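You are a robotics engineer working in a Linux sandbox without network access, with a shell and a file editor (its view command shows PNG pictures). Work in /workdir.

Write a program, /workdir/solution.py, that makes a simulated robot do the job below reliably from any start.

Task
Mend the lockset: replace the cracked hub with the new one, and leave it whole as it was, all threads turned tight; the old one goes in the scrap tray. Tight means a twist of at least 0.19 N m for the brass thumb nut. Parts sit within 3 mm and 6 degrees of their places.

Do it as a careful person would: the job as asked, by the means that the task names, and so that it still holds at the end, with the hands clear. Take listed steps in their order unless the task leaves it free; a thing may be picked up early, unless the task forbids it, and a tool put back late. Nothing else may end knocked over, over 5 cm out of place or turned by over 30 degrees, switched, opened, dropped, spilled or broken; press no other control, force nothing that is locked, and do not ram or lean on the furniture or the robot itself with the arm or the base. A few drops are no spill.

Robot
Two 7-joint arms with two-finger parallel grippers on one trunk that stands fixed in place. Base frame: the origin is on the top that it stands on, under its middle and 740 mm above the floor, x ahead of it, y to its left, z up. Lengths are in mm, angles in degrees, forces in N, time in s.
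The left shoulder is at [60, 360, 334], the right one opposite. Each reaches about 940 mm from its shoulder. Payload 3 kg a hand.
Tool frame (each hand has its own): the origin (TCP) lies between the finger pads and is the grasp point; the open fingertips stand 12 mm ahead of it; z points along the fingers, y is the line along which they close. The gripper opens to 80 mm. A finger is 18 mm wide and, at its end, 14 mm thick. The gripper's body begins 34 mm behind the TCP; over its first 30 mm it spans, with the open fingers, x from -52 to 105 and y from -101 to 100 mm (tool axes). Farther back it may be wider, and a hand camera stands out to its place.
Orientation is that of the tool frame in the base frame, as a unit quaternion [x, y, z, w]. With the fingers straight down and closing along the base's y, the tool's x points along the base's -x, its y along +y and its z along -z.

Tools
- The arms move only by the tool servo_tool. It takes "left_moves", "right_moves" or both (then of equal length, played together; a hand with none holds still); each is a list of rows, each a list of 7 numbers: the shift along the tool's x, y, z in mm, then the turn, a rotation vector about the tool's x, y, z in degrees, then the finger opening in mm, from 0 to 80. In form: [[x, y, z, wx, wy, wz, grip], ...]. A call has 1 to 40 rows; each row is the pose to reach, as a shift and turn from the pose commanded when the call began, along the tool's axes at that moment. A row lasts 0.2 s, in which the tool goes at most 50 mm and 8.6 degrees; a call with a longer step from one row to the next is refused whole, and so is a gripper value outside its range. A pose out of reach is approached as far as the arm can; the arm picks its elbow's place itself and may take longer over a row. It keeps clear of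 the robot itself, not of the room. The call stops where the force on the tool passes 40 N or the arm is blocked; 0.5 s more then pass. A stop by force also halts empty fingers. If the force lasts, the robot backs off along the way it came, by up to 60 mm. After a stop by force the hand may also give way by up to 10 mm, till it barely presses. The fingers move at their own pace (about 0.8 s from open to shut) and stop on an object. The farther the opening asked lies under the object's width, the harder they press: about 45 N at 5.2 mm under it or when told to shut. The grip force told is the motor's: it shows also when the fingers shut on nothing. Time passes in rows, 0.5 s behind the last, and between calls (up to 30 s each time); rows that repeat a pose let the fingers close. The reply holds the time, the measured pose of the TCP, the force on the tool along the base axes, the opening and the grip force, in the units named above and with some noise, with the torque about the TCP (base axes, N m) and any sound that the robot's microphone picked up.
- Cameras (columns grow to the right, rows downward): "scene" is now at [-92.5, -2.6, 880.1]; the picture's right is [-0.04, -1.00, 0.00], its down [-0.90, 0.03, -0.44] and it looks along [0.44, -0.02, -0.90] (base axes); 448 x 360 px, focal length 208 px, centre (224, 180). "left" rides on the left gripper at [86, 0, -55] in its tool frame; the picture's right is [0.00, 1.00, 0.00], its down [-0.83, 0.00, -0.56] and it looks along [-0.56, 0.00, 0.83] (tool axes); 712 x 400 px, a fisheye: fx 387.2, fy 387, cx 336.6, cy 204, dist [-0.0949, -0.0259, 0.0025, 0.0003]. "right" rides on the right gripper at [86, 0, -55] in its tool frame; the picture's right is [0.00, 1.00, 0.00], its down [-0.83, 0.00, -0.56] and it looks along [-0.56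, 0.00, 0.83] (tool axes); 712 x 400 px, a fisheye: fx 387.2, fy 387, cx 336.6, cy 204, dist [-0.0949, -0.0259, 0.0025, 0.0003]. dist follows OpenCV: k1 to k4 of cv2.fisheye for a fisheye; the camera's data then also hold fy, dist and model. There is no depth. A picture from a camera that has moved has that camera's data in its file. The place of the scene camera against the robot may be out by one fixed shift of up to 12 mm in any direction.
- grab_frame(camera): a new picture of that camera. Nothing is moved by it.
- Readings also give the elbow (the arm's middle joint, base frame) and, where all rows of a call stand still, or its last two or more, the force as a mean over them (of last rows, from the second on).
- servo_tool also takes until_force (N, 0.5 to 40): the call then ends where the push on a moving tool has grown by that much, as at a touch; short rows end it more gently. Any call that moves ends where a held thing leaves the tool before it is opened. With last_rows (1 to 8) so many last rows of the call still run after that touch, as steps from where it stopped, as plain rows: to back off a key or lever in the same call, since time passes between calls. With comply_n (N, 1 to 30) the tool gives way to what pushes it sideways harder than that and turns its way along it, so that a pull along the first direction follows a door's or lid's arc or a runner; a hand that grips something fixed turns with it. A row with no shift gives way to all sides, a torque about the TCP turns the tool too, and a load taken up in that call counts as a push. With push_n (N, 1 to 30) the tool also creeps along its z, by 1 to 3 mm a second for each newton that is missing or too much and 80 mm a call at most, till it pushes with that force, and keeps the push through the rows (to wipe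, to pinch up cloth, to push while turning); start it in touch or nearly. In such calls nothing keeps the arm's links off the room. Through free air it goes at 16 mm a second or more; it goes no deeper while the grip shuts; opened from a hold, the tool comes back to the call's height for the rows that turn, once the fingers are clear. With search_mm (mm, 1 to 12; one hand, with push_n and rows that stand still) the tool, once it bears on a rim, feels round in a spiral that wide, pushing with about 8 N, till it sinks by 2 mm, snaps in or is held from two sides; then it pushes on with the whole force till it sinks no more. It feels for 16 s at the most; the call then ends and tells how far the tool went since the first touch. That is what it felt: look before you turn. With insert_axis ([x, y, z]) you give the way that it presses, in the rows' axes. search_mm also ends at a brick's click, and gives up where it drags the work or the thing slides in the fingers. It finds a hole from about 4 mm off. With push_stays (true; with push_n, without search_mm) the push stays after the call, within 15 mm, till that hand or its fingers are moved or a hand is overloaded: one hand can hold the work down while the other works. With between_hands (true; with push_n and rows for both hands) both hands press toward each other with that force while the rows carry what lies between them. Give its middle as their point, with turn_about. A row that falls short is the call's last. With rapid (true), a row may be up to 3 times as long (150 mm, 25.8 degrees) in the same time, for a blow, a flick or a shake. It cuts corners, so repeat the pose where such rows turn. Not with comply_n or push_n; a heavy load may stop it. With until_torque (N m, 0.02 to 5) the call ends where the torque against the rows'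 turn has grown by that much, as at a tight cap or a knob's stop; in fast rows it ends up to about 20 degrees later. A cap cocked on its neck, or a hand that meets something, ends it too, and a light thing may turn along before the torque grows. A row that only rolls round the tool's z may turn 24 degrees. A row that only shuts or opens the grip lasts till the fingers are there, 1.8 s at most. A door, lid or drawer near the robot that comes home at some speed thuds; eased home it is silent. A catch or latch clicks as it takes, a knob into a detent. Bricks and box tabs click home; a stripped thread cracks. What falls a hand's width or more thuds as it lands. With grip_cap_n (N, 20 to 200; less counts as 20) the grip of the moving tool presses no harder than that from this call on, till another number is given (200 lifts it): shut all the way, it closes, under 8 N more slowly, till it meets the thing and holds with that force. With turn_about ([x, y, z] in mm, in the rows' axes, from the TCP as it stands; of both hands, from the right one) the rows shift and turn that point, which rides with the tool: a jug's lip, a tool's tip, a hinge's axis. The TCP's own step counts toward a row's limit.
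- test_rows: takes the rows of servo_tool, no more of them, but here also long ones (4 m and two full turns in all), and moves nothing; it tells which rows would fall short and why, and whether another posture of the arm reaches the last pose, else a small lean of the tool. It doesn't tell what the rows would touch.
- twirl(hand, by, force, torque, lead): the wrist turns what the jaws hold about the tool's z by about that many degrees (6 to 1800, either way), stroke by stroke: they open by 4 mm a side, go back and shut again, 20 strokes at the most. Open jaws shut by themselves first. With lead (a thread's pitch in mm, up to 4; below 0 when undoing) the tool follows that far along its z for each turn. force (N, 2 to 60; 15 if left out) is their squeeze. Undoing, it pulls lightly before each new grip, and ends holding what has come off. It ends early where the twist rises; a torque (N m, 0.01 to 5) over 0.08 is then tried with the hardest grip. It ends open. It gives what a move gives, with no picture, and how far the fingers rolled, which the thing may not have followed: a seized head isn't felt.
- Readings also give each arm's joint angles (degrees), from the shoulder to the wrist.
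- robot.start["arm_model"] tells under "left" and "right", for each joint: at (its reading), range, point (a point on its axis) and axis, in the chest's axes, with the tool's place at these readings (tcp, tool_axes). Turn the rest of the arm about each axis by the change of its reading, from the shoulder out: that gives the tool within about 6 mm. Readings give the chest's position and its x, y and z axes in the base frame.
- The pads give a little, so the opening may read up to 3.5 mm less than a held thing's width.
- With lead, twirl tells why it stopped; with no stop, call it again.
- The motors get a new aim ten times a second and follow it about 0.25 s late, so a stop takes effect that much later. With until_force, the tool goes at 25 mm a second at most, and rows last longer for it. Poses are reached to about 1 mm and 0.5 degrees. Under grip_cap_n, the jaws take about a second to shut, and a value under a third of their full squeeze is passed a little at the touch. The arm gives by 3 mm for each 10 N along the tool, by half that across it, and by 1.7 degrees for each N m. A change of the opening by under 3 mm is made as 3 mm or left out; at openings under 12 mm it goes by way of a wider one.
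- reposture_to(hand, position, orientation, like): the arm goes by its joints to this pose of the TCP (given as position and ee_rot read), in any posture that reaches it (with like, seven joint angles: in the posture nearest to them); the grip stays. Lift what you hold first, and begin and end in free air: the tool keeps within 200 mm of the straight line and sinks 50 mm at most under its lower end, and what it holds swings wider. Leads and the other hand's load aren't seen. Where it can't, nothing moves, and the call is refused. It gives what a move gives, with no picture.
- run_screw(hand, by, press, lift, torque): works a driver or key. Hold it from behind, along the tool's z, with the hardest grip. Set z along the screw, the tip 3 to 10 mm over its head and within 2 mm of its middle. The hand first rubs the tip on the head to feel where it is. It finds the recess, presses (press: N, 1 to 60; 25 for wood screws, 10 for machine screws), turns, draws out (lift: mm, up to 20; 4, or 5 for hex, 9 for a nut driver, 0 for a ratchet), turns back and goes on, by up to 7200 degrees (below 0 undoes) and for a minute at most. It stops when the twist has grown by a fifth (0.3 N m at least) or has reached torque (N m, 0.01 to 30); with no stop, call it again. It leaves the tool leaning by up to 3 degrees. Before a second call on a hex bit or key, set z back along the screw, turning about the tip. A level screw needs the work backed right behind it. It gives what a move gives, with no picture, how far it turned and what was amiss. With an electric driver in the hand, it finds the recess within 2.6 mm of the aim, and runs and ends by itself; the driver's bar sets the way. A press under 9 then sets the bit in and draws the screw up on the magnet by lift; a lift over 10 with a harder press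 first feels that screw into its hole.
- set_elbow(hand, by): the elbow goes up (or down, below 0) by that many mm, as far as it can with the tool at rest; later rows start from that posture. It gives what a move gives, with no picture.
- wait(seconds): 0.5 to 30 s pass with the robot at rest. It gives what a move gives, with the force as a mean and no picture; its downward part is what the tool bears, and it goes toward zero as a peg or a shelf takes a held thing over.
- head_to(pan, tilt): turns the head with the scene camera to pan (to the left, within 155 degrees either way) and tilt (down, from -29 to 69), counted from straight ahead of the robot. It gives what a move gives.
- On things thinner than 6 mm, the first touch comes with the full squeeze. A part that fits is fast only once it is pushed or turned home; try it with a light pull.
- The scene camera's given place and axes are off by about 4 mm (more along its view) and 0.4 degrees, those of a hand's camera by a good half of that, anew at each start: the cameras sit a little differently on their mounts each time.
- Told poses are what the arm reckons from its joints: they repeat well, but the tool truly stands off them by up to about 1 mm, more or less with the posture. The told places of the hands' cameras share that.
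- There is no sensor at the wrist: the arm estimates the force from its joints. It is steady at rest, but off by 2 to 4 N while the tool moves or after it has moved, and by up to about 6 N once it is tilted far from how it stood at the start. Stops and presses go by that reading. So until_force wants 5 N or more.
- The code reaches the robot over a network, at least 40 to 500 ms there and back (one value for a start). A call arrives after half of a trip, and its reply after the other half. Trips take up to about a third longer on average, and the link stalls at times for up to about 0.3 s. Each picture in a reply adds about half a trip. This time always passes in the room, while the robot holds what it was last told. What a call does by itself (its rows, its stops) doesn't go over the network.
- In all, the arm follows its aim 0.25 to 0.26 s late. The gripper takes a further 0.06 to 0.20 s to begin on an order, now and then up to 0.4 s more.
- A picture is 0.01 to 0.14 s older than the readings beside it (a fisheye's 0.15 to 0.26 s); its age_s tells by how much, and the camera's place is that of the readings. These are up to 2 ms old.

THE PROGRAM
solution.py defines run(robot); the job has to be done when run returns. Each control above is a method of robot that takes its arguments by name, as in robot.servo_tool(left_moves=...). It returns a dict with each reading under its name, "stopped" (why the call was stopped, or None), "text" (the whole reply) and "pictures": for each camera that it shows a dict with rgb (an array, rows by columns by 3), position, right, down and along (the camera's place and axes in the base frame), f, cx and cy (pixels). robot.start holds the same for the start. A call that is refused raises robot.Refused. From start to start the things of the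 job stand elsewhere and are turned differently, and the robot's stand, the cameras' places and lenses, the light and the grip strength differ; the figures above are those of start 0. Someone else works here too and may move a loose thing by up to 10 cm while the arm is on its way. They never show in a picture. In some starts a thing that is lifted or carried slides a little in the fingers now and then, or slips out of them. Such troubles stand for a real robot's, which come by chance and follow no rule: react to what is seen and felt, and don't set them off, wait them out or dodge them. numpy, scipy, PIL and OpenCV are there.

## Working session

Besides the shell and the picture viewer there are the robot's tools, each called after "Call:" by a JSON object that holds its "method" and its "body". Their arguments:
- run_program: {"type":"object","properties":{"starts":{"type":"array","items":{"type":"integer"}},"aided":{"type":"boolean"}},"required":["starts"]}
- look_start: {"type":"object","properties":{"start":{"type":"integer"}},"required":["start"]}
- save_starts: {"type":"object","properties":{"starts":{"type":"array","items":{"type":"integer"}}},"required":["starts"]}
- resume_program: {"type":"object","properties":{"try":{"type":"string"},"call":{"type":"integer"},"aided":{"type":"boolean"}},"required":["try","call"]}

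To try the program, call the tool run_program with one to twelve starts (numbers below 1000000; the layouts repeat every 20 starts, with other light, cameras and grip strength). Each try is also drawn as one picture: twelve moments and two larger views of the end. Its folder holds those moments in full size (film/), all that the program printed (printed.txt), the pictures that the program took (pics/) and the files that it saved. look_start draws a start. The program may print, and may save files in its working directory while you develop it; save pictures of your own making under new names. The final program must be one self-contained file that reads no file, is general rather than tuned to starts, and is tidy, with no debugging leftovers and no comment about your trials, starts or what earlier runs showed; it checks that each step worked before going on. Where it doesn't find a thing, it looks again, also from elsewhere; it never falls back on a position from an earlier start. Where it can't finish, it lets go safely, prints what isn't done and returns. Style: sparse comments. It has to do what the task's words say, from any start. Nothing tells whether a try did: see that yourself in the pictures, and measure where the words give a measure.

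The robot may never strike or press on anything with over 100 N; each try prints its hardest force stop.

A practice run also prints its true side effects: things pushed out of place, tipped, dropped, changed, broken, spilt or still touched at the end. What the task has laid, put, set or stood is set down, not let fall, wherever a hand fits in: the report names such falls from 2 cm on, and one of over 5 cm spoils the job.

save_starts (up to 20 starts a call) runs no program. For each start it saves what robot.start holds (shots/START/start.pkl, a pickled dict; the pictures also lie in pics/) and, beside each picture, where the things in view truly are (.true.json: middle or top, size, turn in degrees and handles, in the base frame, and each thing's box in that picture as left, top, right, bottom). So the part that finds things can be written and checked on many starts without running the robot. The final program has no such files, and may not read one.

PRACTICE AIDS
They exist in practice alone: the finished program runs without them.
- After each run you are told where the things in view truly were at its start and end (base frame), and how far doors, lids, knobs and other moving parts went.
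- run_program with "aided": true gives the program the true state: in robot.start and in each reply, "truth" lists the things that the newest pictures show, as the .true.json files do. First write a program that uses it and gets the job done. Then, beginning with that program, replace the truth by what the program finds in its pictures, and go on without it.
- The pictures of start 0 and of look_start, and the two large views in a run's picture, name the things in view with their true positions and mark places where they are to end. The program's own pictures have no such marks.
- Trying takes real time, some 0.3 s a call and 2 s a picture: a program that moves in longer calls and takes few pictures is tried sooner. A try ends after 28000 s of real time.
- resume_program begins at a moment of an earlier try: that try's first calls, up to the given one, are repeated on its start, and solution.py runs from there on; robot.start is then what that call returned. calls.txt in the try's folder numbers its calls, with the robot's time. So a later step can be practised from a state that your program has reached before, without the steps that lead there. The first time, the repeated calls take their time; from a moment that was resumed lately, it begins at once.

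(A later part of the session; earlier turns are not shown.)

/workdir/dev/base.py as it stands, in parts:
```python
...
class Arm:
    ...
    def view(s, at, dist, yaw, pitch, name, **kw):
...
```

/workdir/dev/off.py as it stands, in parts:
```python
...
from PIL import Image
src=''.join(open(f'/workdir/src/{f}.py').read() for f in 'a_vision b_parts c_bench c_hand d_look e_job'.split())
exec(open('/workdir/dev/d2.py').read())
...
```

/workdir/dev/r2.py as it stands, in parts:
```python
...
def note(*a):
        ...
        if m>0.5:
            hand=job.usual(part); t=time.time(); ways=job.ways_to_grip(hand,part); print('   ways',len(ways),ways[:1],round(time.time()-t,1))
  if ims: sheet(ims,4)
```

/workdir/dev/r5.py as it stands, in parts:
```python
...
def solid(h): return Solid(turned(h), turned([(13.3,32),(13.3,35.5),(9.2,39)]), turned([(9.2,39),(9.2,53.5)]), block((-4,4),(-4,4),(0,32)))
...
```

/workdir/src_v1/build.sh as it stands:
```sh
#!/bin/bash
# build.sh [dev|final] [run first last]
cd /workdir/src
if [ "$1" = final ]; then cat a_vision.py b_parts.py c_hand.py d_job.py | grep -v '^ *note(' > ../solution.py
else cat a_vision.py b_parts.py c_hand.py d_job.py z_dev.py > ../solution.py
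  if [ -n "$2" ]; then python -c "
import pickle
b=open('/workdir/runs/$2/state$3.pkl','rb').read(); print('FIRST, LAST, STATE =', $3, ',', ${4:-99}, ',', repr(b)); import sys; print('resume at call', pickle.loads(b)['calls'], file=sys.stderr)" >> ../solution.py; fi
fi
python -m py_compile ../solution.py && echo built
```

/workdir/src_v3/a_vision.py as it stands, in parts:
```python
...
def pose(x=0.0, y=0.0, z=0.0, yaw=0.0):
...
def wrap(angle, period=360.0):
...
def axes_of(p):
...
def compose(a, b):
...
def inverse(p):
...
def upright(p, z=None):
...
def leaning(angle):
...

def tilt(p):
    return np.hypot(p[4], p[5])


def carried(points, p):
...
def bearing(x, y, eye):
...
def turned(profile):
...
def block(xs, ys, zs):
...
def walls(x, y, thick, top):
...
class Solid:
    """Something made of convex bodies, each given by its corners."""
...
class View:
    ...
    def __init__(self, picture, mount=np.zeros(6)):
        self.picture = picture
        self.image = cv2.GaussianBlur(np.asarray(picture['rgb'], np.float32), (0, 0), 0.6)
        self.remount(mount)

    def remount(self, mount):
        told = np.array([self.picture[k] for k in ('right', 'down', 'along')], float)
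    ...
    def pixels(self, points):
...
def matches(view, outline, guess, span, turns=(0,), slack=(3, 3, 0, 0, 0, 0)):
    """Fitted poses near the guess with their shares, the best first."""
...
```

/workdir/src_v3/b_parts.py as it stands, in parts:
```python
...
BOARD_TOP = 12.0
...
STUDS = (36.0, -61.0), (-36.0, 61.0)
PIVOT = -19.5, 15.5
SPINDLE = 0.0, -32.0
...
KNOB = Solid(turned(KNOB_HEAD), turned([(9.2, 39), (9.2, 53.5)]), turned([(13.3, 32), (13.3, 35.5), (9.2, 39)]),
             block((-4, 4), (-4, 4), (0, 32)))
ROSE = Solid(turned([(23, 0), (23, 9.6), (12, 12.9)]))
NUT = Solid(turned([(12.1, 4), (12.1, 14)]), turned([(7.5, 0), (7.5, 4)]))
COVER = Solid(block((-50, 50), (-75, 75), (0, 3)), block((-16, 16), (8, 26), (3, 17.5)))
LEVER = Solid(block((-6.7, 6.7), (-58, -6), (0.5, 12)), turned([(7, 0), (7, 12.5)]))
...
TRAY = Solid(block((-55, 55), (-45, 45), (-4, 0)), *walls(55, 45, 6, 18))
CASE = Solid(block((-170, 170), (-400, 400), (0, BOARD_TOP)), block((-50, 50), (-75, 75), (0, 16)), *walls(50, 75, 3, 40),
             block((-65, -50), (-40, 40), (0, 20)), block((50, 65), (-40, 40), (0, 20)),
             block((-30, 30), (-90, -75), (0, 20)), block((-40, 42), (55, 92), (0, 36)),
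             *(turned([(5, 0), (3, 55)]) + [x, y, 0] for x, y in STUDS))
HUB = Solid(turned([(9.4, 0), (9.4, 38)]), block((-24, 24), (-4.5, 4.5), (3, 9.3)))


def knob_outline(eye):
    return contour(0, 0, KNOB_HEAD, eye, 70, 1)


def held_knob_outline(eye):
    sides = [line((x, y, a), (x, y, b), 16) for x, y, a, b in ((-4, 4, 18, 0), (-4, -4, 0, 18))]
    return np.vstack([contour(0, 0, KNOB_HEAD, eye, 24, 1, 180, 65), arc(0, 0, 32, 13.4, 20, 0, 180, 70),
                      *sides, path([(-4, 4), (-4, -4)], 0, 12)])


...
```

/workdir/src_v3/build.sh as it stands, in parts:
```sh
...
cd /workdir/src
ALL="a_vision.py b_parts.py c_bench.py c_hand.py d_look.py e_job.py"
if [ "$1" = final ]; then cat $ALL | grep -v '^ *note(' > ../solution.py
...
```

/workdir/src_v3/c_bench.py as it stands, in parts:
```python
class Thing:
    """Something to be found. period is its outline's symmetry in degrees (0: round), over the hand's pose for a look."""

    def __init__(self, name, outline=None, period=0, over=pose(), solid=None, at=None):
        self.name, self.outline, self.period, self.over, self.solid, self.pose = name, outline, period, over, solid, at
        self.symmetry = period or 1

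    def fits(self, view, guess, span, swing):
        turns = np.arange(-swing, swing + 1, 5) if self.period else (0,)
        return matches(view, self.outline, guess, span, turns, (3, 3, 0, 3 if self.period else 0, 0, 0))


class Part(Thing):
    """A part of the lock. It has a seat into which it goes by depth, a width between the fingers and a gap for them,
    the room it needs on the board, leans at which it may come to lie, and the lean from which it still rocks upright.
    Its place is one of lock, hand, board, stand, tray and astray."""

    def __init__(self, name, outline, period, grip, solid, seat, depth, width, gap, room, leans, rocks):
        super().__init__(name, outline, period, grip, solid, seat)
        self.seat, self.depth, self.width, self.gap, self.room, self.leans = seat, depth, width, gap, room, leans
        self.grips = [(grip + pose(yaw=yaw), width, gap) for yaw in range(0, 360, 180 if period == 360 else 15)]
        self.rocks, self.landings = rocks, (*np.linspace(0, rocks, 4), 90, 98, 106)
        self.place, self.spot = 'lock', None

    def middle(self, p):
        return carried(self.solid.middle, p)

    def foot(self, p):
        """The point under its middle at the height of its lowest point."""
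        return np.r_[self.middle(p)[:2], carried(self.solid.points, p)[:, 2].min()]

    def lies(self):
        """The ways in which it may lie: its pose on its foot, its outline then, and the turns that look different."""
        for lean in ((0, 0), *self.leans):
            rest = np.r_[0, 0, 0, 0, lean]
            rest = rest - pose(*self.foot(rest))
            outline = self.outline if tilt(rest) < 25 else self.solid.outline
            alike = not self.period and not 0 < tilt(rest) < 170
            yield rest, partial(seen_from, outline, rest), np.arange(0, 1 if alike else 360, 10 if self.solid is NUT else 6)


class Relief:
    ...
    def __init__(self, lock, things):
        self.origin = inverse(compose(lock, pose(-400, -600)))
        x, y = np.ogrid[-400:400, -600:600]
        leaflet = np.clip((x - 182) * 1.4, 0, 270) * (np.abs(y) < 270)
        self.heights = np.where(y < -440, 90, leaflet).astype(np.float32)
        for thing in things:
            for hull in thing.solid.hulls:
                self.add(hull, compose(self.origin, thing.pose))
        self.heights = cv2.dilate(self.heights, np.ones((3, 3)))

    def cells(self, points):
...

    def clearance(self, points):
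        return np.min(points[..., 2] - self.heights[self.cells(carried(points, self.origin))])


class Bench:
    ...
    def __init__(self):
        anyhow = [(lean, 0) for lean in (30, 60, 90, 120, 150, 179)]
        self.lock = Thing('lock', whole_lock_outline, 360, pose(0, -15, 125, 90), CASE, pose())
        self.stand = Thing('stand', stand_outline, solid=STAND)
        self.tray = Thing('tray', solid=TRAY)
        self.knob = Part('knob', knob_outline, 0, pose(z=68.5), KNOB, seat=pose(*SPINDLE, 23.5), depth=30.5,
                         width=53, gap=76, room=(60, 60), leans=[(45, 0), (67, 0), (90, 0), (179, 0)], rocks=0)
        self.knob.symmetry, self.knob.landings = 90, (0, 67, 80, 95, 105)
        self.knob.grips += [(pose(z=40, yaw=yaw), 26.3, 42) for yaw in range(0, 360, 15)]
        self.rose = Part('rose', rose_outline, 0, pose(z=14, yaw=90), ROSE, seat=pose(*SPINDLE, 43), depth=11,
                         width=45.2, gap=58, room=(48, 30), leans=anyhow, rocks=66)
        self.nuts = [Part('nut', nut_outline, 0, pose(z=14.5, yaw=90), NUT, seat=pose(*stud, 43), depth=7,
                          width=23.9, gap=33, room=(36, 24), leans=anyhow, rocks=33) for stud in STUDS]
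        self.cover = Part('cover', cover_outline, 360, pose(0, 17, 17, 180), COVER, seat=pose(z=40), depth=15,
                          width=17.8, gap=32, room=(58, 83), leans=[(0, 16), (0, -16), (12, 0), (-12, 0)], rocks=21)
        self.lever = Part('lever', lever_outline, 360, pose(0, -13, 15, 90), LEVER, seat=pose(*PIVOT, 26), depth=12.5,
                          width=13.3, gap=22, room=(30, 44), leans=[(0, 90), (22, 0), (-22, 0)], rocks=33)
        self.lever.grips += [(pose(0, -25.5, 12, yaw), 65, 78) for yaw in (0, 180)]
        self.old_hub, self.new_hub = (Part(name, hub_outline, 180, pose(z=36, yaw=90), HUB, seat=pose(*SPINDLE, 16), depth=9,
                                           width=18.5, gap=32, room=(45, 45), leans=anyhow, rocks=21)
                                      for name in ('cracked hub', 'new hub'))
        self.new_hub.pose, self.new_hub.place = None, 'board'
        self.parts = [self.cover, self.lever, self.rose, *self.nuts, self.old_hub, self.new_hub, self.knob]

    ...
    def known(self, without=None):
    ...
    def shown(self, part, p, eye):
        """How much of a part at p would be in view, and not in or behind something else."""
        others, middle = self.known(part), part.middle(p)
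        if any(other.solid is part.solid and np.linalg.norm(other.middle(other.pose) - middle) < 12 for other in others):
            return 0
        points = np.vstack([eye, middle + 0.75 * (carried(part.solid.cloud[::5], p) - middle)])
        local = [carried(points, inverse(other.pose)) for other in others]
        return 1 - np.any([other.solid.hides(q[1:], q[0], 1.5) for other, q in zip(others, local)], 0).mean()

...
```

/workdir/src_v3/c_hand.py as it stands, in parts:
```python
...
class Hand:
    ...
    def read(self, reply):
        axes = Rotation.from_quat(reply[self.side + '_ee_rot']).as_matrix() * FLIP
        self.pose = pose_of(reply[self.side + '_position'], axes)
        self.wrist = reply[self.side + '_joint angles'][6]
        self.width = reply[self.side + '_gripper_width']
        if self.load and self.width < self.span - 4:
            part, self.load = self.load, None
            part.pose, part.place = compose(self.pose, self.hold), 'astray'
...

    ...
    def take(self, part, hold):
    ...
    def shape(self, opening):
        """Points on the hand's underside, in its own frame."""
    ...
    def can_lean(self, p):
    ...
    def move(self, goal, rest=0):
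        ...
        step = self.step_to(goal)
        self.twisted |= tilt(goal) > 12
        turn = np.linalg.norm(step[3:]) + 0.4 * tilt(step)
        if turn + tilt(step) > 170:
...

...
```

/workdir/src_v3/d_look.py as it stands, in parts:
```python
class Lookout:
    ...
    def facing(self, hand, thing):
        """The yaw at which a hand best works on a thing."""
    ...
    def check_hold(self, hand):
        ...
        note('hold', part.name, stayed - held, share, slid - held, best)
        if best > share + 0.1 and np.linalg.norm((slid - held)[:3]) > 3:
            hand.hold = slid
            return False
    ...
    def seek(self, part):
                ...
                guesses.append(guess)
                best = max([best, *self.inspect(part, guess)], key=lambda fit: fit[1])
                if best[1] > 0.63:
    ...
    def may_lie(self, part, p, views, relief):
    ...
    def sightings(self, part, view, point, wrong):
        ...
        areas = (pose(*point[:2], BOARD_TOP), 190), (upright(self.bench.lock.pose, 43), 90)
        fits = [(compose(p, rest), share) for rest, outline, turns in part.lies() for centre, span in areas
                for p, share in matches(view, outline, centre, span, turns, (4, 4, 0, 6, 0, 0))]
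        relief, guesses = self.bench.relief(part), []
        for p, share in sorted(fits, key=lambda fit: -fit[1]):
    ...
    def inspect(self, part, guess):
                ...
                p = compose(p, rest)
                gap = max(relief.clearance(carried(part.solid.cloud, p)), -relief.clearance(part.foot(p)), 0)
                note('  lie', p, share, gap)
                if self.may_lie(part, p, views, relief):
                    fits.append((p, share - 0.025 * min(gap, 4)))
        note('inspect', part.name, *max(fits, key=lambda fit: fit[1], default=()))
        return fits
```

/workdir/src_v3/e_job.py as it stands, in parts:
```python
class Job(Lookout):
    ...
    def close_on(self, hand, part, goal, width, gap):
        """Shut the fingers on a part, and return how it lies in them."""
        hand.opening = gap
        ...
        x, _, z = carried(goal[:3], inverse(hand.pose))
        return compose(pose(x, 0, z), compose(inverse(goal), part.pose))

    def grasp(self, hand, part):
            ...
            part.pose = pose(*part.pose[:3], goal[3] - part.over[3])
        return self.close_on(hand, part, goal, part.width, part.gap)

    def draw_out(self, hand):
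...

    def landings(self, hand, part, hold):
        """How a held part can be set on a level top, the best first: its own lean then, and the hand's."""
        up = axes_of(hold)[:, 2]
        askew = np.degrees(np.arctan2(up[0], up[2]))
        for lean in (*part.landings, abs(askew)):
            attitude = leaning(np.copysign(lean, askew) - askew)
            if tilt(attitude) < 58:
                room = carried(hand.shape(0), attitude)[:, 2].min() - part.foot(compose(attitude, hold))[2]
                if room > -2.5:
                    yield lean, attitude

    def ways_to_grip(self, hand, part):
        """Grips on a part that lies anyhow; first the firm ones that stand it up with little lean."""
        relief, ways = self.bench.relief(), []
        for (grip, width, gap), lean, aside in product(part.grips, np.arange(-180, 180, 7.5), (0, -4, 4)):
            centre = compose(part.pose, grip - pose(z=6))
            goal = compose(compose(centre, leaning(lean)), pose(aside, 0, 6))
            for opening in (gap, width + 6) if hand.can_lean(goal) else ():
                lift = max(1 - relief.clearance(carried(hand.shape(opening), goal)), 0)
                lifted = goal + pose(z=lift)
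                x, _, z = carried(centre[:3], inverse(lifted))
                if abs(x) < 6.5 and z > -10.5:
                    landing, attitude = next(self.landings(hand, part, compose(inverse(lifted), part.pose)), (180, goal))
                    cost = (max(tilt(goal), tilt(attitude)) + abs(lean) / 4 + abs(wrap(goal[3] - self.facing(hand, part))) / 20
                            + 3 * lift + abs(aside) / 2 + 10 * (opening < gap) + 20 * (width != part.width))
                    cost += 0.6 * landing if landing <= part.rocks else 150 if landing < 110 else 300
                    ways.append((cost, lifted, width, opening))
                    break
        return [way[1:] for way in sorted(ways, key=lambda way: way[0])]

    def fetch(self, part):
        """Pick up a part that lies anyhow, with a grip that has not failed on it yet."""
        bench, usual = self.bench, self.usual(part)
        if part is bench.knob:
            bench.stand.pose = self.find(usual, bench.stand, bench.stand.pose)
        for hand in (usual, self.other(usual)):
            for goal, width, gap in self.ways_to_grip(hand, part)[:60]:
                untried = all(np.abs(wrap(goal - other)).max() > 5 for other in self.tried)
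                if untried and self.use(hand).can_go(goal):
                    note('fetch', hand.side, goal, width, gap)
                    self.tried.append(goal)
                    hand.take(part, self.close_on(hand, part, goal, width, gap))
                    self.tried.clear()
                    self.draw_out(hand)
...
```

```bash
cd /workdir/src; python - <<'E'
import re
def sub(f,a,b):
    s=open(f).read(); assert s.count(a)==1,(f,a,s.count(a)); open(f,'w').write(s.replace(a,b))
sub('a_vision.py','''CASE = Solid(block((-170, 170), (-400, 400), (0, BOARD_TOP)), block((-50, 50), (-75, 75), (0, 16)), *walls(50, 75, 3, 40),
             block((-65, -50), (-40, 40), (0, 20)), block((50, 65), (-40, 40), (0, 20)),
             block((-30, 30), (-90, -75), (0, 20)), block((-40, 42), (55, 92), (0, 36)),
             *(turned([(5, 0), (3, 55)]) + [x, y, 0] for x, y in STUDS))
HUB = Solid(turned([(9.4, 0), (9.4, 38)]), block((-24, 24), (-4.5, 4.5), (3, 9.3)))
''','''HUB = Solid(turned([(9.4, 0), (9.4, 38)]), block((-24, 24), (-4.5, 4.5), (3, 9.3)))

# The lock's case with its works, and the cleats, the board and the leaflet round it.
WORKS = ((-22, 5), (49, 85), 34), ((-5, 8), (2, 49), 19), ((23, 43), (52, 92), 33), ((26, 39), (14, 52), 32), \\
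    ((28, 36), (-43, 14), 27), ((13, 28), (-30, -25), 27)
PINS = (PIVOT, 6, 26), (PIVOT, 3, 38), ((-29, -15), 2, 33), *((stud, r, top) for stud in STUDS for r, top in ((6, 40), (2.5, 55)))
CASE = Solid(block((-50, 50), (-75, 75), (0, 16)), *walls(50, 75, 3, 40), *(block(xs, ys, (16, top)) for xs, ys, top in WORKS),
             *(turned([(r, 16), (r, top)]) + [*at, 0] for at, r, top in PINS),
             *(block(xs, (-40, 40), (0, 20)) for xs in ((-65, -50), (50, 65))), block((-30, 30), (-90, -75), (0, 20)),
             block((-170, 170), (-400, 400), (0, BOARD_TOP)),
             np.array([(x, y, z) for x, z in ((182, 0), (182, 8), (339, 267), (378, 0)) for y in (-295, 250)], float))
''')
sub('b_parts.py','''        x, y = np.ogrid[-400:400, -600:600]
        leaflet = np.clip((x - 182) * 1.4, 0, 270) * (np.abs(y) < 270)
        self.heights = np.where(y < -440, 90, leaflet).astype(np.float32)
''','''        self.heights = np.zeros((800, 1200), np.float32)
        self.heights[:, :160] = 90  # the drop cloth
''')
sub('b_parts.py','''    def clearance(self, points):
        return np.min(points[..., 2] - self.heights[self.cells(carried(points, self.origin))])
''','''    def gaps(self, points):
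        return points[:, 2] - self.heights[self.cells(carried(points, self.origin))]

    def clearance(self, points):
        return self.gaps(points).min()

    def unrest(self, points):
        """How far a body floats over the relief, or is sunk in it."""
        gaps = self.gaps(points)
        return max(gaps.min(), -gaps[points[:, 2] < points[:, 2].min() + 2].max(), 0)
''')
sub('b_parts.py','''    the room it needs on the board, leans at which it may come to lie, and the lean from which it still rocks upright.
    Its place is one of lock, hand, board, stand, tray and astray."""

    def __init__(self, name, outline, period, grip, solid, seat, depth, width, gap, room, leans, rocks):
        super().__init__(name, outline, period, grip, solid, seat)
        self.seat, self.depth, self.width, self.gap, self.room, self.leans = seat, depth, width, gap, room, leans
        self.grips = [(grip + pose(yaw=yaw), width, gap) for yaw in range(0, 360, 180 if period == 360 else 15)]
        self.rocks, self.landings = rocks, (*np.linspace(0, rocks, 4), 90, 98, 106)
        self.place, self.spot = 'lock', None
''','''    the room it needs on the board, leans at which it may come to lie, and the lean from which it still rocks upright.
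    Its place is one of lock, hand, board, stand, tray and astray."""

    def __init__(self, name, outline, period, grip, solid, tint, seat, depth, width, gap, room, leans, rocks, pinches):
        super().__init__(name, outline, period, grip, solid, seat)
        self.tint, self.seat, self.depth, self.width, self.gap, self.room = tint, seat, depth, width, gap, room
        self.leans, self.rocks, self.pinches = leans, rocks, pinches
        self.landings = (*np.linspace(0, rocks, 4), 90, 98, 106)
        self.place, self.spot = 'lock', None
''')
sub('b_parts.py','''    def lies(self):
''','''    def core(self, p):
        middle = self.middle(p)
        return middle + 0.75 * (carried(self.solid.cloud[::5], p) - middle)

    def likeness(self, p, view):
        """1 where the view shows the part's colour at p, down to 0.5 where it shows none of it."""
        colours = view.colours(view.pixels(self.core(p))[None])[0]
        brass = (colours[:, 0] - colours[:, 2]) / (colours[:, 0] + colours[:, 2] + 15) > 0.32
        light = colours.mean(1) / view.brightness
        alike = {'brass': brass, 'light': (light > 0.8) & ~brass, 'dark': (light < 1.1) & ~brass}[self.tint]
        return min(0.5 + alike.mean(), 1)

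    def lies(self):
''')
sub('a_vision.py','''        self.remount(mount)

    def remount''','''        self.brightness = np.median(self.image[::8, 120:-120:8])
        self.remount(mount)

    def remount''')
s=open('b_parts.py').read()
a=s.index("        self.knob = Part('knob'"); b=s.index("        self.new_hub.pose, self.new_hub.place = None")
s=s[:a]+'''        self.knob = Part('knob', knob_outline, 0, pose(z=68.5), KNOB, 'light', seat=pose(*SPINDLE, 23.5), depth=30.5,
                         width=53, gap=76, room=(60, 60), leans=[(45, 0), (67, 0), (90, 0), (179, 0)], rocks=0,
                         pinches=across(53, 64, 3) + across(26.3, 34, 1) + endwise(26, 17, 67))
        self.knob.symmetry, self.knob.landings = 90, (0, 67, 80, 95, 105)
        self.rose = Part('rose', rose_outline, 0, pose(z=14, yaw=90), ROSE, 'brass', seat=pose(*SPINDLE, 43), depth=11,
                         width=45.2, gap=58, room=(48, 30), leans=anyhow, rocks=66,
                         pinches=across(45.2, 6, 2) + endwise(12.5, 15, 6.5))
        self.nuts = [Part('nut', nut_outline, 0, pose(z=14.5, yaw=90), NUT, 'brass', seat=pose(*stud, 43), depth=7,
                          width=23.9, gap=33, room=(36, 24), leans=anyhow, rocks=33,
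                          pinches=across(23.9, 9, 3) + endwise(14, 3, 7)) for stud in STUDS]
        self.cover = Part('cover', cover_outline, 360, pose(0, 17, 17, 180), COVER, 'dark', seat=pose(z=40), depth=15,
                          width=17.8, gap=32, room=(58, 83), leans=[(0, 16), (0, -16), (12, 0), (-12, 0)], rocks=21,
                          pinches=[(pose(0, 17, 11), 17.8, 3), (pose(0, 17, 11, 90), 32, 3)])
        self.lever = Part('lever', lever_outline, 360, pose(0, -13, 15, 90), LEVER, 'light', seat=pose(*PIVOT, 26), depth=12.5,
                          width=13.3, gap=22, room=(30, 44), leans=[(0, 90), (22, 0), (-22, 0), (0, 45)], rocks=33,
                          pinches=[(compose(pose(0, y, 6.3, 90), rolled(roll)), width, 4) for y in (-25, -13, -37, -3, -50)
                                   for roll, width in ((0, 13.3), (90, 11.5))] + [(pose(0, -25.5, 6.3), 65, 3)])
        self.old_hub, self.new_hub = (Part(name, hub_outline, 180, pose(z=36, yaw=90), HUB, tint, seat=pose(*SPINDLE, 16),
                                           depth=9, width=18.5, gap=32, room=(45, 45), leans=anyhow, rocks=21,
                                           pinches=across(18.5, 30, 4) + across(18.5, 20, 4) + endwise(38, 4, 19))
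                                      for name, tint in (('cracked hub', 'dark'), ('new hub', 'brass')))
'''+s[b:]
s=s.replace('''        others, middle = self.known(part), part.middle(p)
''','''        others, middle, points = self.known(part), part.middle(p), np.vstack([eye, part.core(p)])
''').replace('''        points = np.vstack([eye, middle + 0.75 * (carried(part.solid.cloud[::5], p) - middle)])
''','')
s=s.replace('''class Thing:
''','''# A pinch is a pose on a part whose y axis the fingers close along, the width there, and how far along z they may be off.

def across(width, z, play):
    return [(pose(z=z, yaw=yaw), width, play) for yaw in range(0, 180, 10)]


def endwise(width, radius, z):
    return [(compose(compose(pose(z=z, yaw=yaw), rolled(90)), pose(z=radius)), width, 1) for yaw in range(0, 360, 30)]


class Thing:
''')
open('b_parts.py','w').write(s)
sub('a_vision.py','''def tilt(p):''','''def rolled(angle):
    return np.array([0, 0, 0, 0, angle, 0], float)


def tilt(p):''')
sub('d_look.py','''        fits = [(compose(p, rest), share) for rest, outline, turns in part.lies() for centre, span in areas
                for p, share in matches(view, outline, centre, span, turns, (4, 4, 0, 6, 0, 0))]
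''','''        fits = [(compose(p, rest), share * part.likeness(compose(p, rest), view))
                for rest, outline, turns in part.lies() for centre, span in areas
                for p, share in matches(view, outline, centre, span, turns, (4, 4, 0, 6, 0, 0))]
''')
sub('d_look.py','''                gap = max(relief.clearance(carried(part.solid.cloud, p)), -relief.clearance(part.foot(p)), 0)
                note('  lie', p, share, gap)
                if self.may_lie(part, p, views, relief):
                    fits.append((p, share - 0.025 * min(gap, 4)))
''','''                unrest = relief.unrest(carried(part.solid.cloud, p))
                note('  lie', p, share, unrest, max(part.likeness(p, view) for view in views))
                if self.may_lie(part, p, views, relief):
                    fits.append((p, share * max(part.likeness(p, view) for view in views) - 0.025 * min(unrest, 4)))
''')
sub('d_look.py','''best > share + 0.1 and np.linalg.norm((slid - held)[:3]) > 3:''','''best > share + 0.1 and np.linalg.norm((slid - held)[:3]) > 3.7:''')
s=open('e_job.py').read()
a=s.index("    def landings(self"); b=s.index("    def fetch(self")
s=s[:a]+'''    def landings(self, hand, part, hold):
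        """How a held part can be set on a level top, the best first: its own lean then, and the hand's."""
        up = axes_of(hold)[:, 2]
        askew = np.degrees(np.arctan2(up[0], up[2]))
        ways = [(lean, np.copysign(lean, askew) - askew) for lean in (*part.landings, abs(askew))]
        for lean, turn in ways if abs(up[1]) < 0.5 else [(120, turn) for turn in (0, -20, 20, -40, 40)]:
            attitude = leaning(turn)
            room = carried(hand.shape(0), attitude)[:, 2].min() - part.foot(compose(attitude, hold))[2]
            if abs(turn) < 58 and room > -2.5:
                yield lean, attitude

    def pinches(self, part):
        """The pinches on a part that close nearly level, set level, with the pose into which they squeeze the part."""
        for pinch, width, play in part.pinches:
            pinch = compose(part.pose, pinch)
            axis, contact = axes_of(pinch)[:, 1], carried(block((0,), (0,), (-play, 0, play)), pinch)
            slope, level = np.degrees(np.arcsin(axis[2])), pose(*pinch[:3], bearing(0, 0, axis) - 90)
            if abs(slope) < 35:
                squeezed = compose(compose(level, rolled(-slope)), compose(inverse(level), part.pose))
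                for turn in (0, 180):
                    yield level + pose(yaw=turn), abs(slope), contact, squeezed, width

    def ways_to_grip(self, hand, part):
        """Grips on a part that lies anyhow; first the firm ones that stand it up with little lean."""
        relief, ways = self.bench.relief(), []
        for (level, slope, contact, squeezed, width), lean, aside in product(self.pinches(part), np.arange(-45, 53, 7.5), (0, -4, 4)):
            goal = compose(compose(level, leaning(lean)), pose(aside, 0, 5))
            for spare in (20, 10, 5) if hand.can_lean(goal) else ():
                opening = min(width + spare, 80)
                lift = max(1 - relief.clearance(carried(hand.shape(opening), goal)), 0)
                lifted = goal + pose(z=lift)
                x, _, z = carried(contact, inverse(lifted)).T
                if any((np.abs(x) < 6.5) & (z > -10)):
                    hold = compose(inverse(lifted), squeezed)
                    landing, attitude = next(self.landings(hand, part, hold), (180, goal))
                    cost = (max(abs(lean), tilt(attitude)) + tilt(hold) / 4 + abs(wrap(goal[3] - self.facing(hand, part))) / 20
                            + 3 * lift + 2 * slope + abs(aside) / 2 + 100 / spare + 20 * (width != part.width))
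                    cost += 0.6 * landing if landing <= part.rocks else 150 if landing < 110 else 300
                    ways.append((cost, lifted, hold, width, opening))
                    if lift < 3:
                        break
        return [way[1:] for way in sorted(ways, key=lambda way: way[0])]

'''+s[b:]
open('e_job.py','w').write(s)
sub('e_job.py','''            for goal, width, gap in self.ways_to_grip(hand, part)[:60]:''','''            for goal, hold, width, gap in self.ways_to_grip(hand, part)[:60]:''')
sub('e_job.py','''                    hand.take(part, self.close_on(hand, part, goal, width, gap))
''','''                    hand.take(part, compose(self.close_on(hand, part, goal, width, gap), hold))
''')
sub('e_job.py','''        """Shut the fingers on a part, and return how it lies in them."""''','''        """Shut the fingers on a part, and return how far from the goal they hold it."""''')
sub('e_job.py','''        return compose(pose(x, 0, z), compose(inverse(goal), part.pose))
''','''        return pose(x, 0, z)
''')
sub('e_job.py','''        return self.close_on(hand, part, goal, part.width, part.gap)
''','''        return compose(self.close_on(hand, part, goal, part.width, part.gap), compose(inverse(goal), part.pose))
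''')
sub('c_hand.py','''        self.wrist = reply[self.side + '_joint angles'][6]
''','''        joints = reply[self.side + '_joint angles']
        self.wrist = joints[6]
        self.twisted |= tilt(self.pose) > 12 or abs(joints[2]) > 90
''')
sub('c_hand.py','''        self.twisted |= tilt(goal) > 12
''','')
E
./build.sh dev; cd ..; sed -i 's/ways\[:1\],/[(w[0],w[2],w[3]) for w in ways[:1]],/' dev/r2.py; ls runs/017_start{14,17,18,19,21}/inspect* | sed 's/runs.017_start//; s/.inspect/:/; s/.pkl//' | sort -t: -k1,1n -k2,2n | awk -F: '{c[$1]++; if (c[$1]<14) printf "%s ", $0}'; for s in 17 19 21; do grep -n "DROPP\|Trying" runs/017_start$s/printed.txt | head -5 | cut -c1-120; done
```

```text
built
14:46 14:68 14:183 14:224 14:273 14:279 14:285 14:297 14:306 14:317 14:328 14:334 14:342 17:47 17:101 17:109 17:117 17:125 17:133 17:139 17:145 17:153 17:163 17:170 17:182 17:188 18:49 18:69 18:127 18:133 18:139 18:147 18:225 18:231 18:237 18:245 18:251 18:257 18:265 19:33 19:43 19:53 19:63 19:73 19:83 19:93 21:46 21:52 21:58 21:66 21:72 21:78 21:86 21:92 21:98 21:106 21:190 21:198 21:206 154:!!! DROPPING nut [ 392.9    28.8    85.6  -174.16    2.66  -31.69] 31.621340464678696
157:Trying again: the nut slipped out of the fingers.
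204:Trying again: the nut lies where the fingers do not get at it.
247:Trying again: the nut lies where the fingers do not get at it.
292:Trying again: the nut lies where the fingers do not get at it.
40:!!! DROPPING knob [391.6  148.9  136.7   -0.11   0.12   0.69] 0.76318030911869
43:Trying again: the knob slipped out of the fingers.
79:Trying again: the knob lies where the fingers do not get at it.
118:Trying again: the knob lies where the fingers do not get at it.
157:Trying again: the knob lies where the fingers do not get at it.
502:!!! DROPPING nut [ 338.1   132.1    84.9  -126.25   16.45  -11.81] 20.39172292887157
505:Trying again: the nut slipped out of the fingers.
551:Trying again: the nut lies where the fingers do not get at it.
592:Trying again: the nut lies where the fingers do not get at it.
630:Trying again: the nut lies where the fingers do not get at it.Traceback (most recent call last):
  File "<stdin>", line 4, in <module>
  File "<stdin>", line 3, in sub
AssertionError: ('a_vision.py', 'CASE = Solid(block((-170, 170), (-400, 400), (0, BOARD_TOP)), block((-50, 50), (-75, 75), (0, 16)), *walls(50, 75, 3, 40),\n             block((-65, -50), (-40, 40), (0, 20)), block((50, 65), (-40, 40), (0, 20)),\n             block((-30, 30), (-90, -75), (0, 20)), block((-40, 42), (55, 92), (0, 36)),\n             *(turned([(5, 0), (3, 55)]) + [x, y, 0] for x, y in STUDS))\nHUB = Solid(turned([(9.4, 0), (9.4, 38)]), block((-24, 24), (-4.5, 4.5), (3, 9.3)))\n', 0)
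```

```bash
ls -t /tmp/bash_jobs.$UID/ | head -3; ls /tmp/bash_jobs.$UID/$(ls -t /tmp/bash_jobs.$UID/ | sed -n 2p); grep -l "def endwise" -r /tmp/bash_jobs.$UID 2>/dev/null | head
```

```text
427ac757a96b
427ac757a96b
```

```bash
cd /workdir; cat > dev/ed.py <<'E'
import glob
FILES=[f'/workdir/src/{f}.py' for f in 'a_vision b_parts c_bench c_hand d_look e_job z_dev x_drop'.split()]
def sub(a,b):
    hits=[f for f in FILES if a in open(f).read()]
    if len(hits)!=1 or open(hits[0]).read().count(a)!=1: print('!!! NO UNIQUE MATCH',hits,repr(a[:70])); return
    s=open(hits[0]).read(); open(hits[0],'w').write(s.replace(a,b))
def span(a,z,b):
    hits=[f for f in FILES if a in open(f).read()]
    if len(hits)!=1: print('!!! NO UNIQUE MATCH',hits,repr(a[:70])); return
    s=open(hits[0]).read(); i=s.index(a); j=s.index(z,i); open(hits[0],'w').write(s[:i]+b+s[j:])
E
python - <<'E'
exec(open('/workdir/dev/ed.py').read())
span('CASE = Solid(','\n\ndef knob_outline','''HUB = Solid(turned([(9.4, 0), (9.4, 38)]), block((-24, 24), (-4.5, 4.5), (3, 9.3)))

# The lock's case with its works, and the cleats, the board and the leaflet round it.
WORKS = (((-22, 5), (49, 85), 34), ((-5, 8), (2, 49), 19), ((23, 43), (52, 92), 33), ((26, 39), (14, 52), 32),
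         ((28, 36), (-43, 14), 27), ((13, 28), (-30, -25), 27))
PINS = (PIVOT, 6, 26), (PIVOT, 3, 38), ((-29, -15), 2, 33), *((stud, r, top) for stud in STUDS for r, top in ((6, 40), (2.5, 55)))
CASE = Solid(block((-50, 50), (-75, 75), (0, 16)), *walls(50, 75, 3, 40), *(block(xs, ys, (16, top)) for xs, ys, top in WORKS),
             *(turned([(r, 16), (r, top)]) + [*at, 0] for at, r, top in PINS),
             *(block(xs, (-40, 40), (0, 20)) for xs in ((-65, -50), (50, 65))), block((-30, 30), (-90, -75), (0, 20)),
             block((-170, 170), (-400, 400), (0, BOARD_TOP)),
             np.array([(x, y, z) for x, z in ((182, 0), (182, 8), (339, 267), (378, 0)) for y in (-295, 250)], float))
''')
span('        x, y = np.ogrid[-400:400','        for thing in things:','''        self.heights = np.zeros((800, 1200), np.float32)
        self.heights[:, :160] = 90  # the drop cloth
''')
sub('''    def clearance(self, points):
        return np.min(points[..., 2] - self.heights[self.cells(carried(points, self.origin))])
''','''    def gaps(self, points):
        return points[:, 2] - self.heights[self.cells(carried(points, self.origin))]

    def clearance(self, points):
        return self.gaps(points).min()

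    def unrest(self, points):
        """How far a body floats over the relief, or is sunk in it."""
        gaps = self.gaps(points)
        return max(gaps.min(), -gaps[points[:, 2] < points[:, 2].min() + 2].max(), 0)
''')
span('    def __init__(self, name, outline, period, grip, solid, seat',"        self.place, self.spot = 'lock'",'''    def __init__(self, name, outline, period, grip, solid, tint, seat, depth, width, gap, room, leans, rocks, pinches):
        super().__init__(name, outline, period, grip, solid, seat)
        self.tint, self.seat, self.depth, self.width, self.gap, self.room = tint, seat, depth, width, gap, room
        self.leans, self.rocks, self.pinches = leans, rocks, pinches
        self.landings = (*np.linspace(0, rocks, 4), 90, 98, 106)
''')
sub('''    def lies(self):
''','''    def core(self, p):
        middle = self.middle(p)
        return middle + 0.75 * (carried(self.solid.cloud[::5], p) - middle)

    def likeness(self, p, view):
        """1 where the view shows the part's colour at p, down to 0.5 where it shows none of it."""
        colours = view.colours(view.pixels(self.core(p))[None])[0]
        brass = (colours[:, 0] - colours[:, 2]) / (colours[:, 0] + colours[:, 2] + 15) > 0.32
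        light = colours.mean(1) / view.brightness
        alike = {'brass': brass, 'light': (light > 0.8) & ~brass, 'dark': (light < 1.1) & ~brass}[self.tint]
        return min(0.5 + alike.mean(), 1)

    def lies(self):
''')
sub('''        self.remount(mount)

    def remount''','''        self.brightness = np.median(self.image[::8, 120:-120:8])
        self.remount(mount)

    def remount''')
span("        self.knob = Part('knob'","        self.new_hub.pose, self.new_hub.place = None",'''        self.knob = Part('knob', knob_outline, 0, pose(z=68.5), KNOB, 'light', seat=pose(*SPINDLE, 23.5), depth=30.5,
                         width=53, gap=76, room=(60, 60), leans=[(45, 0), (67, 0), (90, 0), (179, 0)], rocks=0,
                         pinches=across(53, 64, 3) + across(26.3, 34, 1) + endwise(26, 17, 67))
        self.knob.symmetry, self.knob.landings = 90, (0, 67, 80, 95, 105)
        self.rose = Part('rose', rose_outline, 0, pose(z=14, yaw=90), ROSE, 'brass', seat=pose(*SPINDLE, 43), depth=11,
                         width=45.2, gap=58, room=(48, 30), leans=anyhow, rocks=66,
                         pinches=across(45.2, 6, 2) + endwise(12.5, 15, 6.5))
        self.nuts = [Part('nut', nut_outline, 0, pose(z=14.5, yaw=90), NUT, 'brass', seat=pose(*stud, 43), depth=7,
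                          width=23.9, gap=33, room=(36, 24), leans=anyhow, rocks=33,
                          pinches=across(23.9, 9, 3) + endwise(14, 3, 7)) for stud in STUDS]
        self.cover = Part('cover', cover_outline, 360, pose(0, 17, 17, 180), COVER, 'dark', seat=pose(z=40), depth=15,
                          width=17.8, gap=32, room=(58, 83), leans=[(0, 16), (0, -16), (12, 0), (-12, 0)], rocks=21,
                          pinches=[(pose(0, 17, 11), 17.8, 3), (pose(0, 17, 11, 90), 32, 3)])
        self.lever = Part('lever', lever_outline, 360, pose(0, -13, 15, 90), LEVER, 'light', seat=pose(*PIVOT, 26), depth=12.5,
                          width=13.3, gap=22, room=(30, 44), leans=[(0, 90), (22, 0), (-22, 0), (0, 45)], rocks=33,
                          pinches=[(compose(pose(0, y, 6.3, 90), rolled(roll)), width, 4) for y in (-25, -13, -37, -3, -50)
                                   for roll, width in ((0, 13.3), (90, 11.5))] + [(pose(0, -25.5, 6.3), 65, 3)])
        self.old_hub, self.new_hub = (Part(name, hub_outline, 180, pose(z=36, yaw=90), HUB, tint, seat=pose(*SPINDLE, 16),
                                           depth=9, width=18.5, gap=32, room=(45, 45), leans=anyhow, rocks=21,
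                                           pinches=across(18.5, 30, 4) + across(18.5, 20, 4) + endwise(38, 4, 19))
                                      for name, tint in (('cracked hub', 'dark'), ('new hub', 'brass')))
''')
sub('''        others, middle = self.known(part), part.middle(p)
''','''        others, middle, points = self.known(part), part.middle(p), np.vstack([eye, part.core(p)])
''')
sub('''        points = np.vstack([eye, middle + 0.75 * (carried(part.solid.cloud[::5], p) - middle)])
''','')
sub('''class Thing:
''','''# A pinch is a pose on a part whose y axis the fingers close along, the width there, and how far along z they may be off.

def across(width, z, play):
    return [(pose(z=z, yaw=yaw), width, play) for yaw in range(0, 180, 10)]


def endwise(width, radius, z):
    return [(compose(compose(pose(z=z, yaw=yaw), rolled(90)), pose(z=radius)), width, 1) for yaw in range(0, 360, 30)]


class Thing:
''')
sub('''def tilt(p):''','''def rolled(angle):
    return np.array([0, 0, 0, 0, angle, 0], float)


def tilt(p):''')
sub('''        fits = [(compose(p, rest), share) for rest, outline, turns in part.lies() for centre, span in areas
''','''        fits = [(compose(p, rest), share * part.likeness(compose(p, rest), view))
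                for rest, outline, turns in part.lies() for centre, span in areas
''')
span('''                gap = max(relief.clearance(carried(part.solid.cloud''',"        note('inspect', part.name",'''                unrest, likeness = relief.unrest(carried(part.solid.cloud, p)), max(part.likeness(p, view) for view in views)
                note('  lie', p, share, unrest, likeness)
                if self.may_lie(part, p, views, relief):
                    fits.append((p, share * likeness - 0.025 * min(unrest, 4)))
''')
sub('''np.linalg.norm((slid - held)[:3]) > 3:''','''np.linalg.norm((slid - held)[:3]) > 3.7:''')
span("    def landings(self","    def fetch(self",'''    def landings(self, hand, part, hold):
        """How a held part can be set on a level top, the best first: its own lean then, and the hand's."""
        up = axes_of(hold)[:, 2]
        askew = np.degrees(np.arctan2(up[0], up[2]))
        ways = [(lean, np.copysign(lean, askew) - askew) for lean in (*part.landings, abs(askew))]
        for lean, turn in ways if abs(up[1]) < 0.5 else [(120, turn) for turn in (0, -20, 20, -40, 40)]:
            attitude = leaning(turn)
            if abs(turn) < 58 and carried(hand.shape(0), attitude)[:, 2].min() > part.foot(compose(attitude, hold))[2] - 2.5:
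                yield lean, attitude

    def pinches(self, part):
        """The pinches on a part that close nearly level, set level, with the pose into which they squeeze the part."""
        for pinch, width, play in part.pinches:
            pinch = compose(part.pose, pinch)
            axis, contact = axes_of(pinch)[:, 1], carried(block((0,), (0,), (-play, 0, play)), pinch)
            slope, level = np.degrees(np.arcsin(np.clip(axis[2], -1, 1))), pose(*pinch[:3], bearing(0, 0, axis) - 90)
            if abs(slope) < 35:
                squeezed = compose(compose(level, rolled(-slope)), compose(inverse(level), part.pose))
                for turn in (0, 180):
                    yield level + pose(yaw=turn), abs(slope), contact, squeezed, width

    def ways_to_grip(self, hand, part):
        """Grips on a part that lies anyhow; first the firm ones that stand it up with little lean."""
        relief, ways = self.bench.relief(), []
        for (level, slope, contact, squeezed, width), lean, aside in product(self.pinches(part), np.arange(-45, 53, 7.5), (0, -4, 4)):
            goal = compose(compose(level, leaning(lean)), pose(aside, 0, 5))
            for spare in (20, 10, 5) if hand.can_lean(goal) else ():
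                opening = min(width + spare, 80)
                lift = max(1 - relief.clearance(carried(hand.shape(opening), goal)), 0)
                lifted = goal + pose(z=lift)
                x, _, z = carried(contact, inverse(lifted)).T
                if any((np.abs(x) < 6.5) & (z > -10)):
                    hold = compose(inverse(lifted), squeezed)
                    landing, attitude = next(self.landings(hand, part, hold), (180, goal))
                    cost = (max(abs(lean), tilt(attitude)) + tilt(hold) / 4 + abs(wrap(goal[3] - self.facing(hand, part))) / 20
                            + 3 * lift + 2 * slope + abs(aside) / 2 + 100 / spare + 20 * (width != part.width))
                    cost += 0.6 * landing if landing <= part.rocks else 150 if landing < 110 else 300
                    ways.append((cost, lifted, hold, width, opening))
                    if lift < 3:
                        break
        return [way[1:] for way in sorted(ways, key=lambda way: way[0])]

''')
sub('''            for goal, width, gap in self.ways_to_grip(hand, part)[:60]:''','''            for goal, hold, width, gap in self.ways_to_grip(hand, part)[:60]:''')
sub('''hand.take(part, self.close_on(hand, part, goal, width, gap))''','''hand.take(part, compose(self.close_on(hand, part, goal, width, gap), hold))''')
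sub('''and return how it lies in them."""''','''and return how far from the goal they hold it."""''')
sub('''        return compose(pose(x, 0, z), compose(inverse(goal), part.pose))
''','''        return pose(x, 0, z)
''')
sub('''        return self.close_on(hand, part, goal, part.width, part.gap)
''','''        return compose(self.close_on(hand, part, goal, part.width, part.gap), compose(inverse(goal), part.pose))
''')
sub('''        self.wrist = reply[self.side + '_joint angles'][6]
''','''        joints = reply[self.side + '_joint angles']
        self.wrist = joints[6]
        self.twisted |= tilt(self.pose) > 12 or abs(joints[2]) > 90
''')
sub('''        self.twisted |= tilt(goal) > 12
''','')
E
src/build.sh dev; (python dev/r2.py 017_start14:273 017_start18:379 017_start17:101 017_start19:33 > /tmp/a.txt 2>&1 &) ; grep -n "inspect nut\|inspect lever" runs/017_start21/printed.txt | head -4; ls runs/017_start21/inspect* runs/017_start18/inspect3* | tr '\n' ' ' | sed 's/runs.017_start[0-9]*.inspect//g'; sleep 100; cat /tmp/a.txt
```

```text
built
549:  * inspect nut [360.04 184.82  16.87 136.56 -28.29  26.94] 0.78
590:  * inspect nut [359.89 184.62  17.02 133.15 -28.59  26.91] 0.78
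628:  * inspect nut [360.08 184.89  16.92 131.36 -28.1   27.26] 0.77
666:  * inspect nut [364.7  193.34  17.82   3.83  32.19  -1.64] 0.41
382.pkl 388.pkl 397.pkl 106.pkl 190.pkl 198.pkl 206.pkl 214.pkl 220.pkl 228.pkl 237.pkl 245.pkl 253.pkl 259.pkl 267.pkl 46.pkl 52.pkl 58.pkl 66.pkl 72.pkl 78.pkl 86.pkl 92.pkl 98.pkl   * inspect lever [328.56 133.46  27.25   1.47 -16.5   90.9 ] 0.6
   took 11 ['lever [339, 109, 31] -80 88']
   ways 124 [(array([335.49, 109.08,  35.89,  10.66,   0.  ,   0.  ]), 65, 70)] 0.7
Traceback (most recent call last):
  File "/workdir/dev/r2.py", line 18, in <module>
    run,call=a.split(':'); job,part,fits,views=replay(run,int(call))
                                               ~~~~~~^^^^^^^^^^^^^^^
  File "/workdir/dev/r2.py", line 8, in replay
    job,s=restored(f'{R}{run}/inspect{call}.pkl'); P=pics(run); calls=[c for c in P if c>call]
          ~~~~~~~~^^^^^^^^^^^^^^^^^^^^^^^^^^^^^^^
  File "<string>", line 14, in restored
FileNotFoundError: [Errno 2] No such file or directory: '/workdir/runs/017_start18/inspect379.pkl'
```

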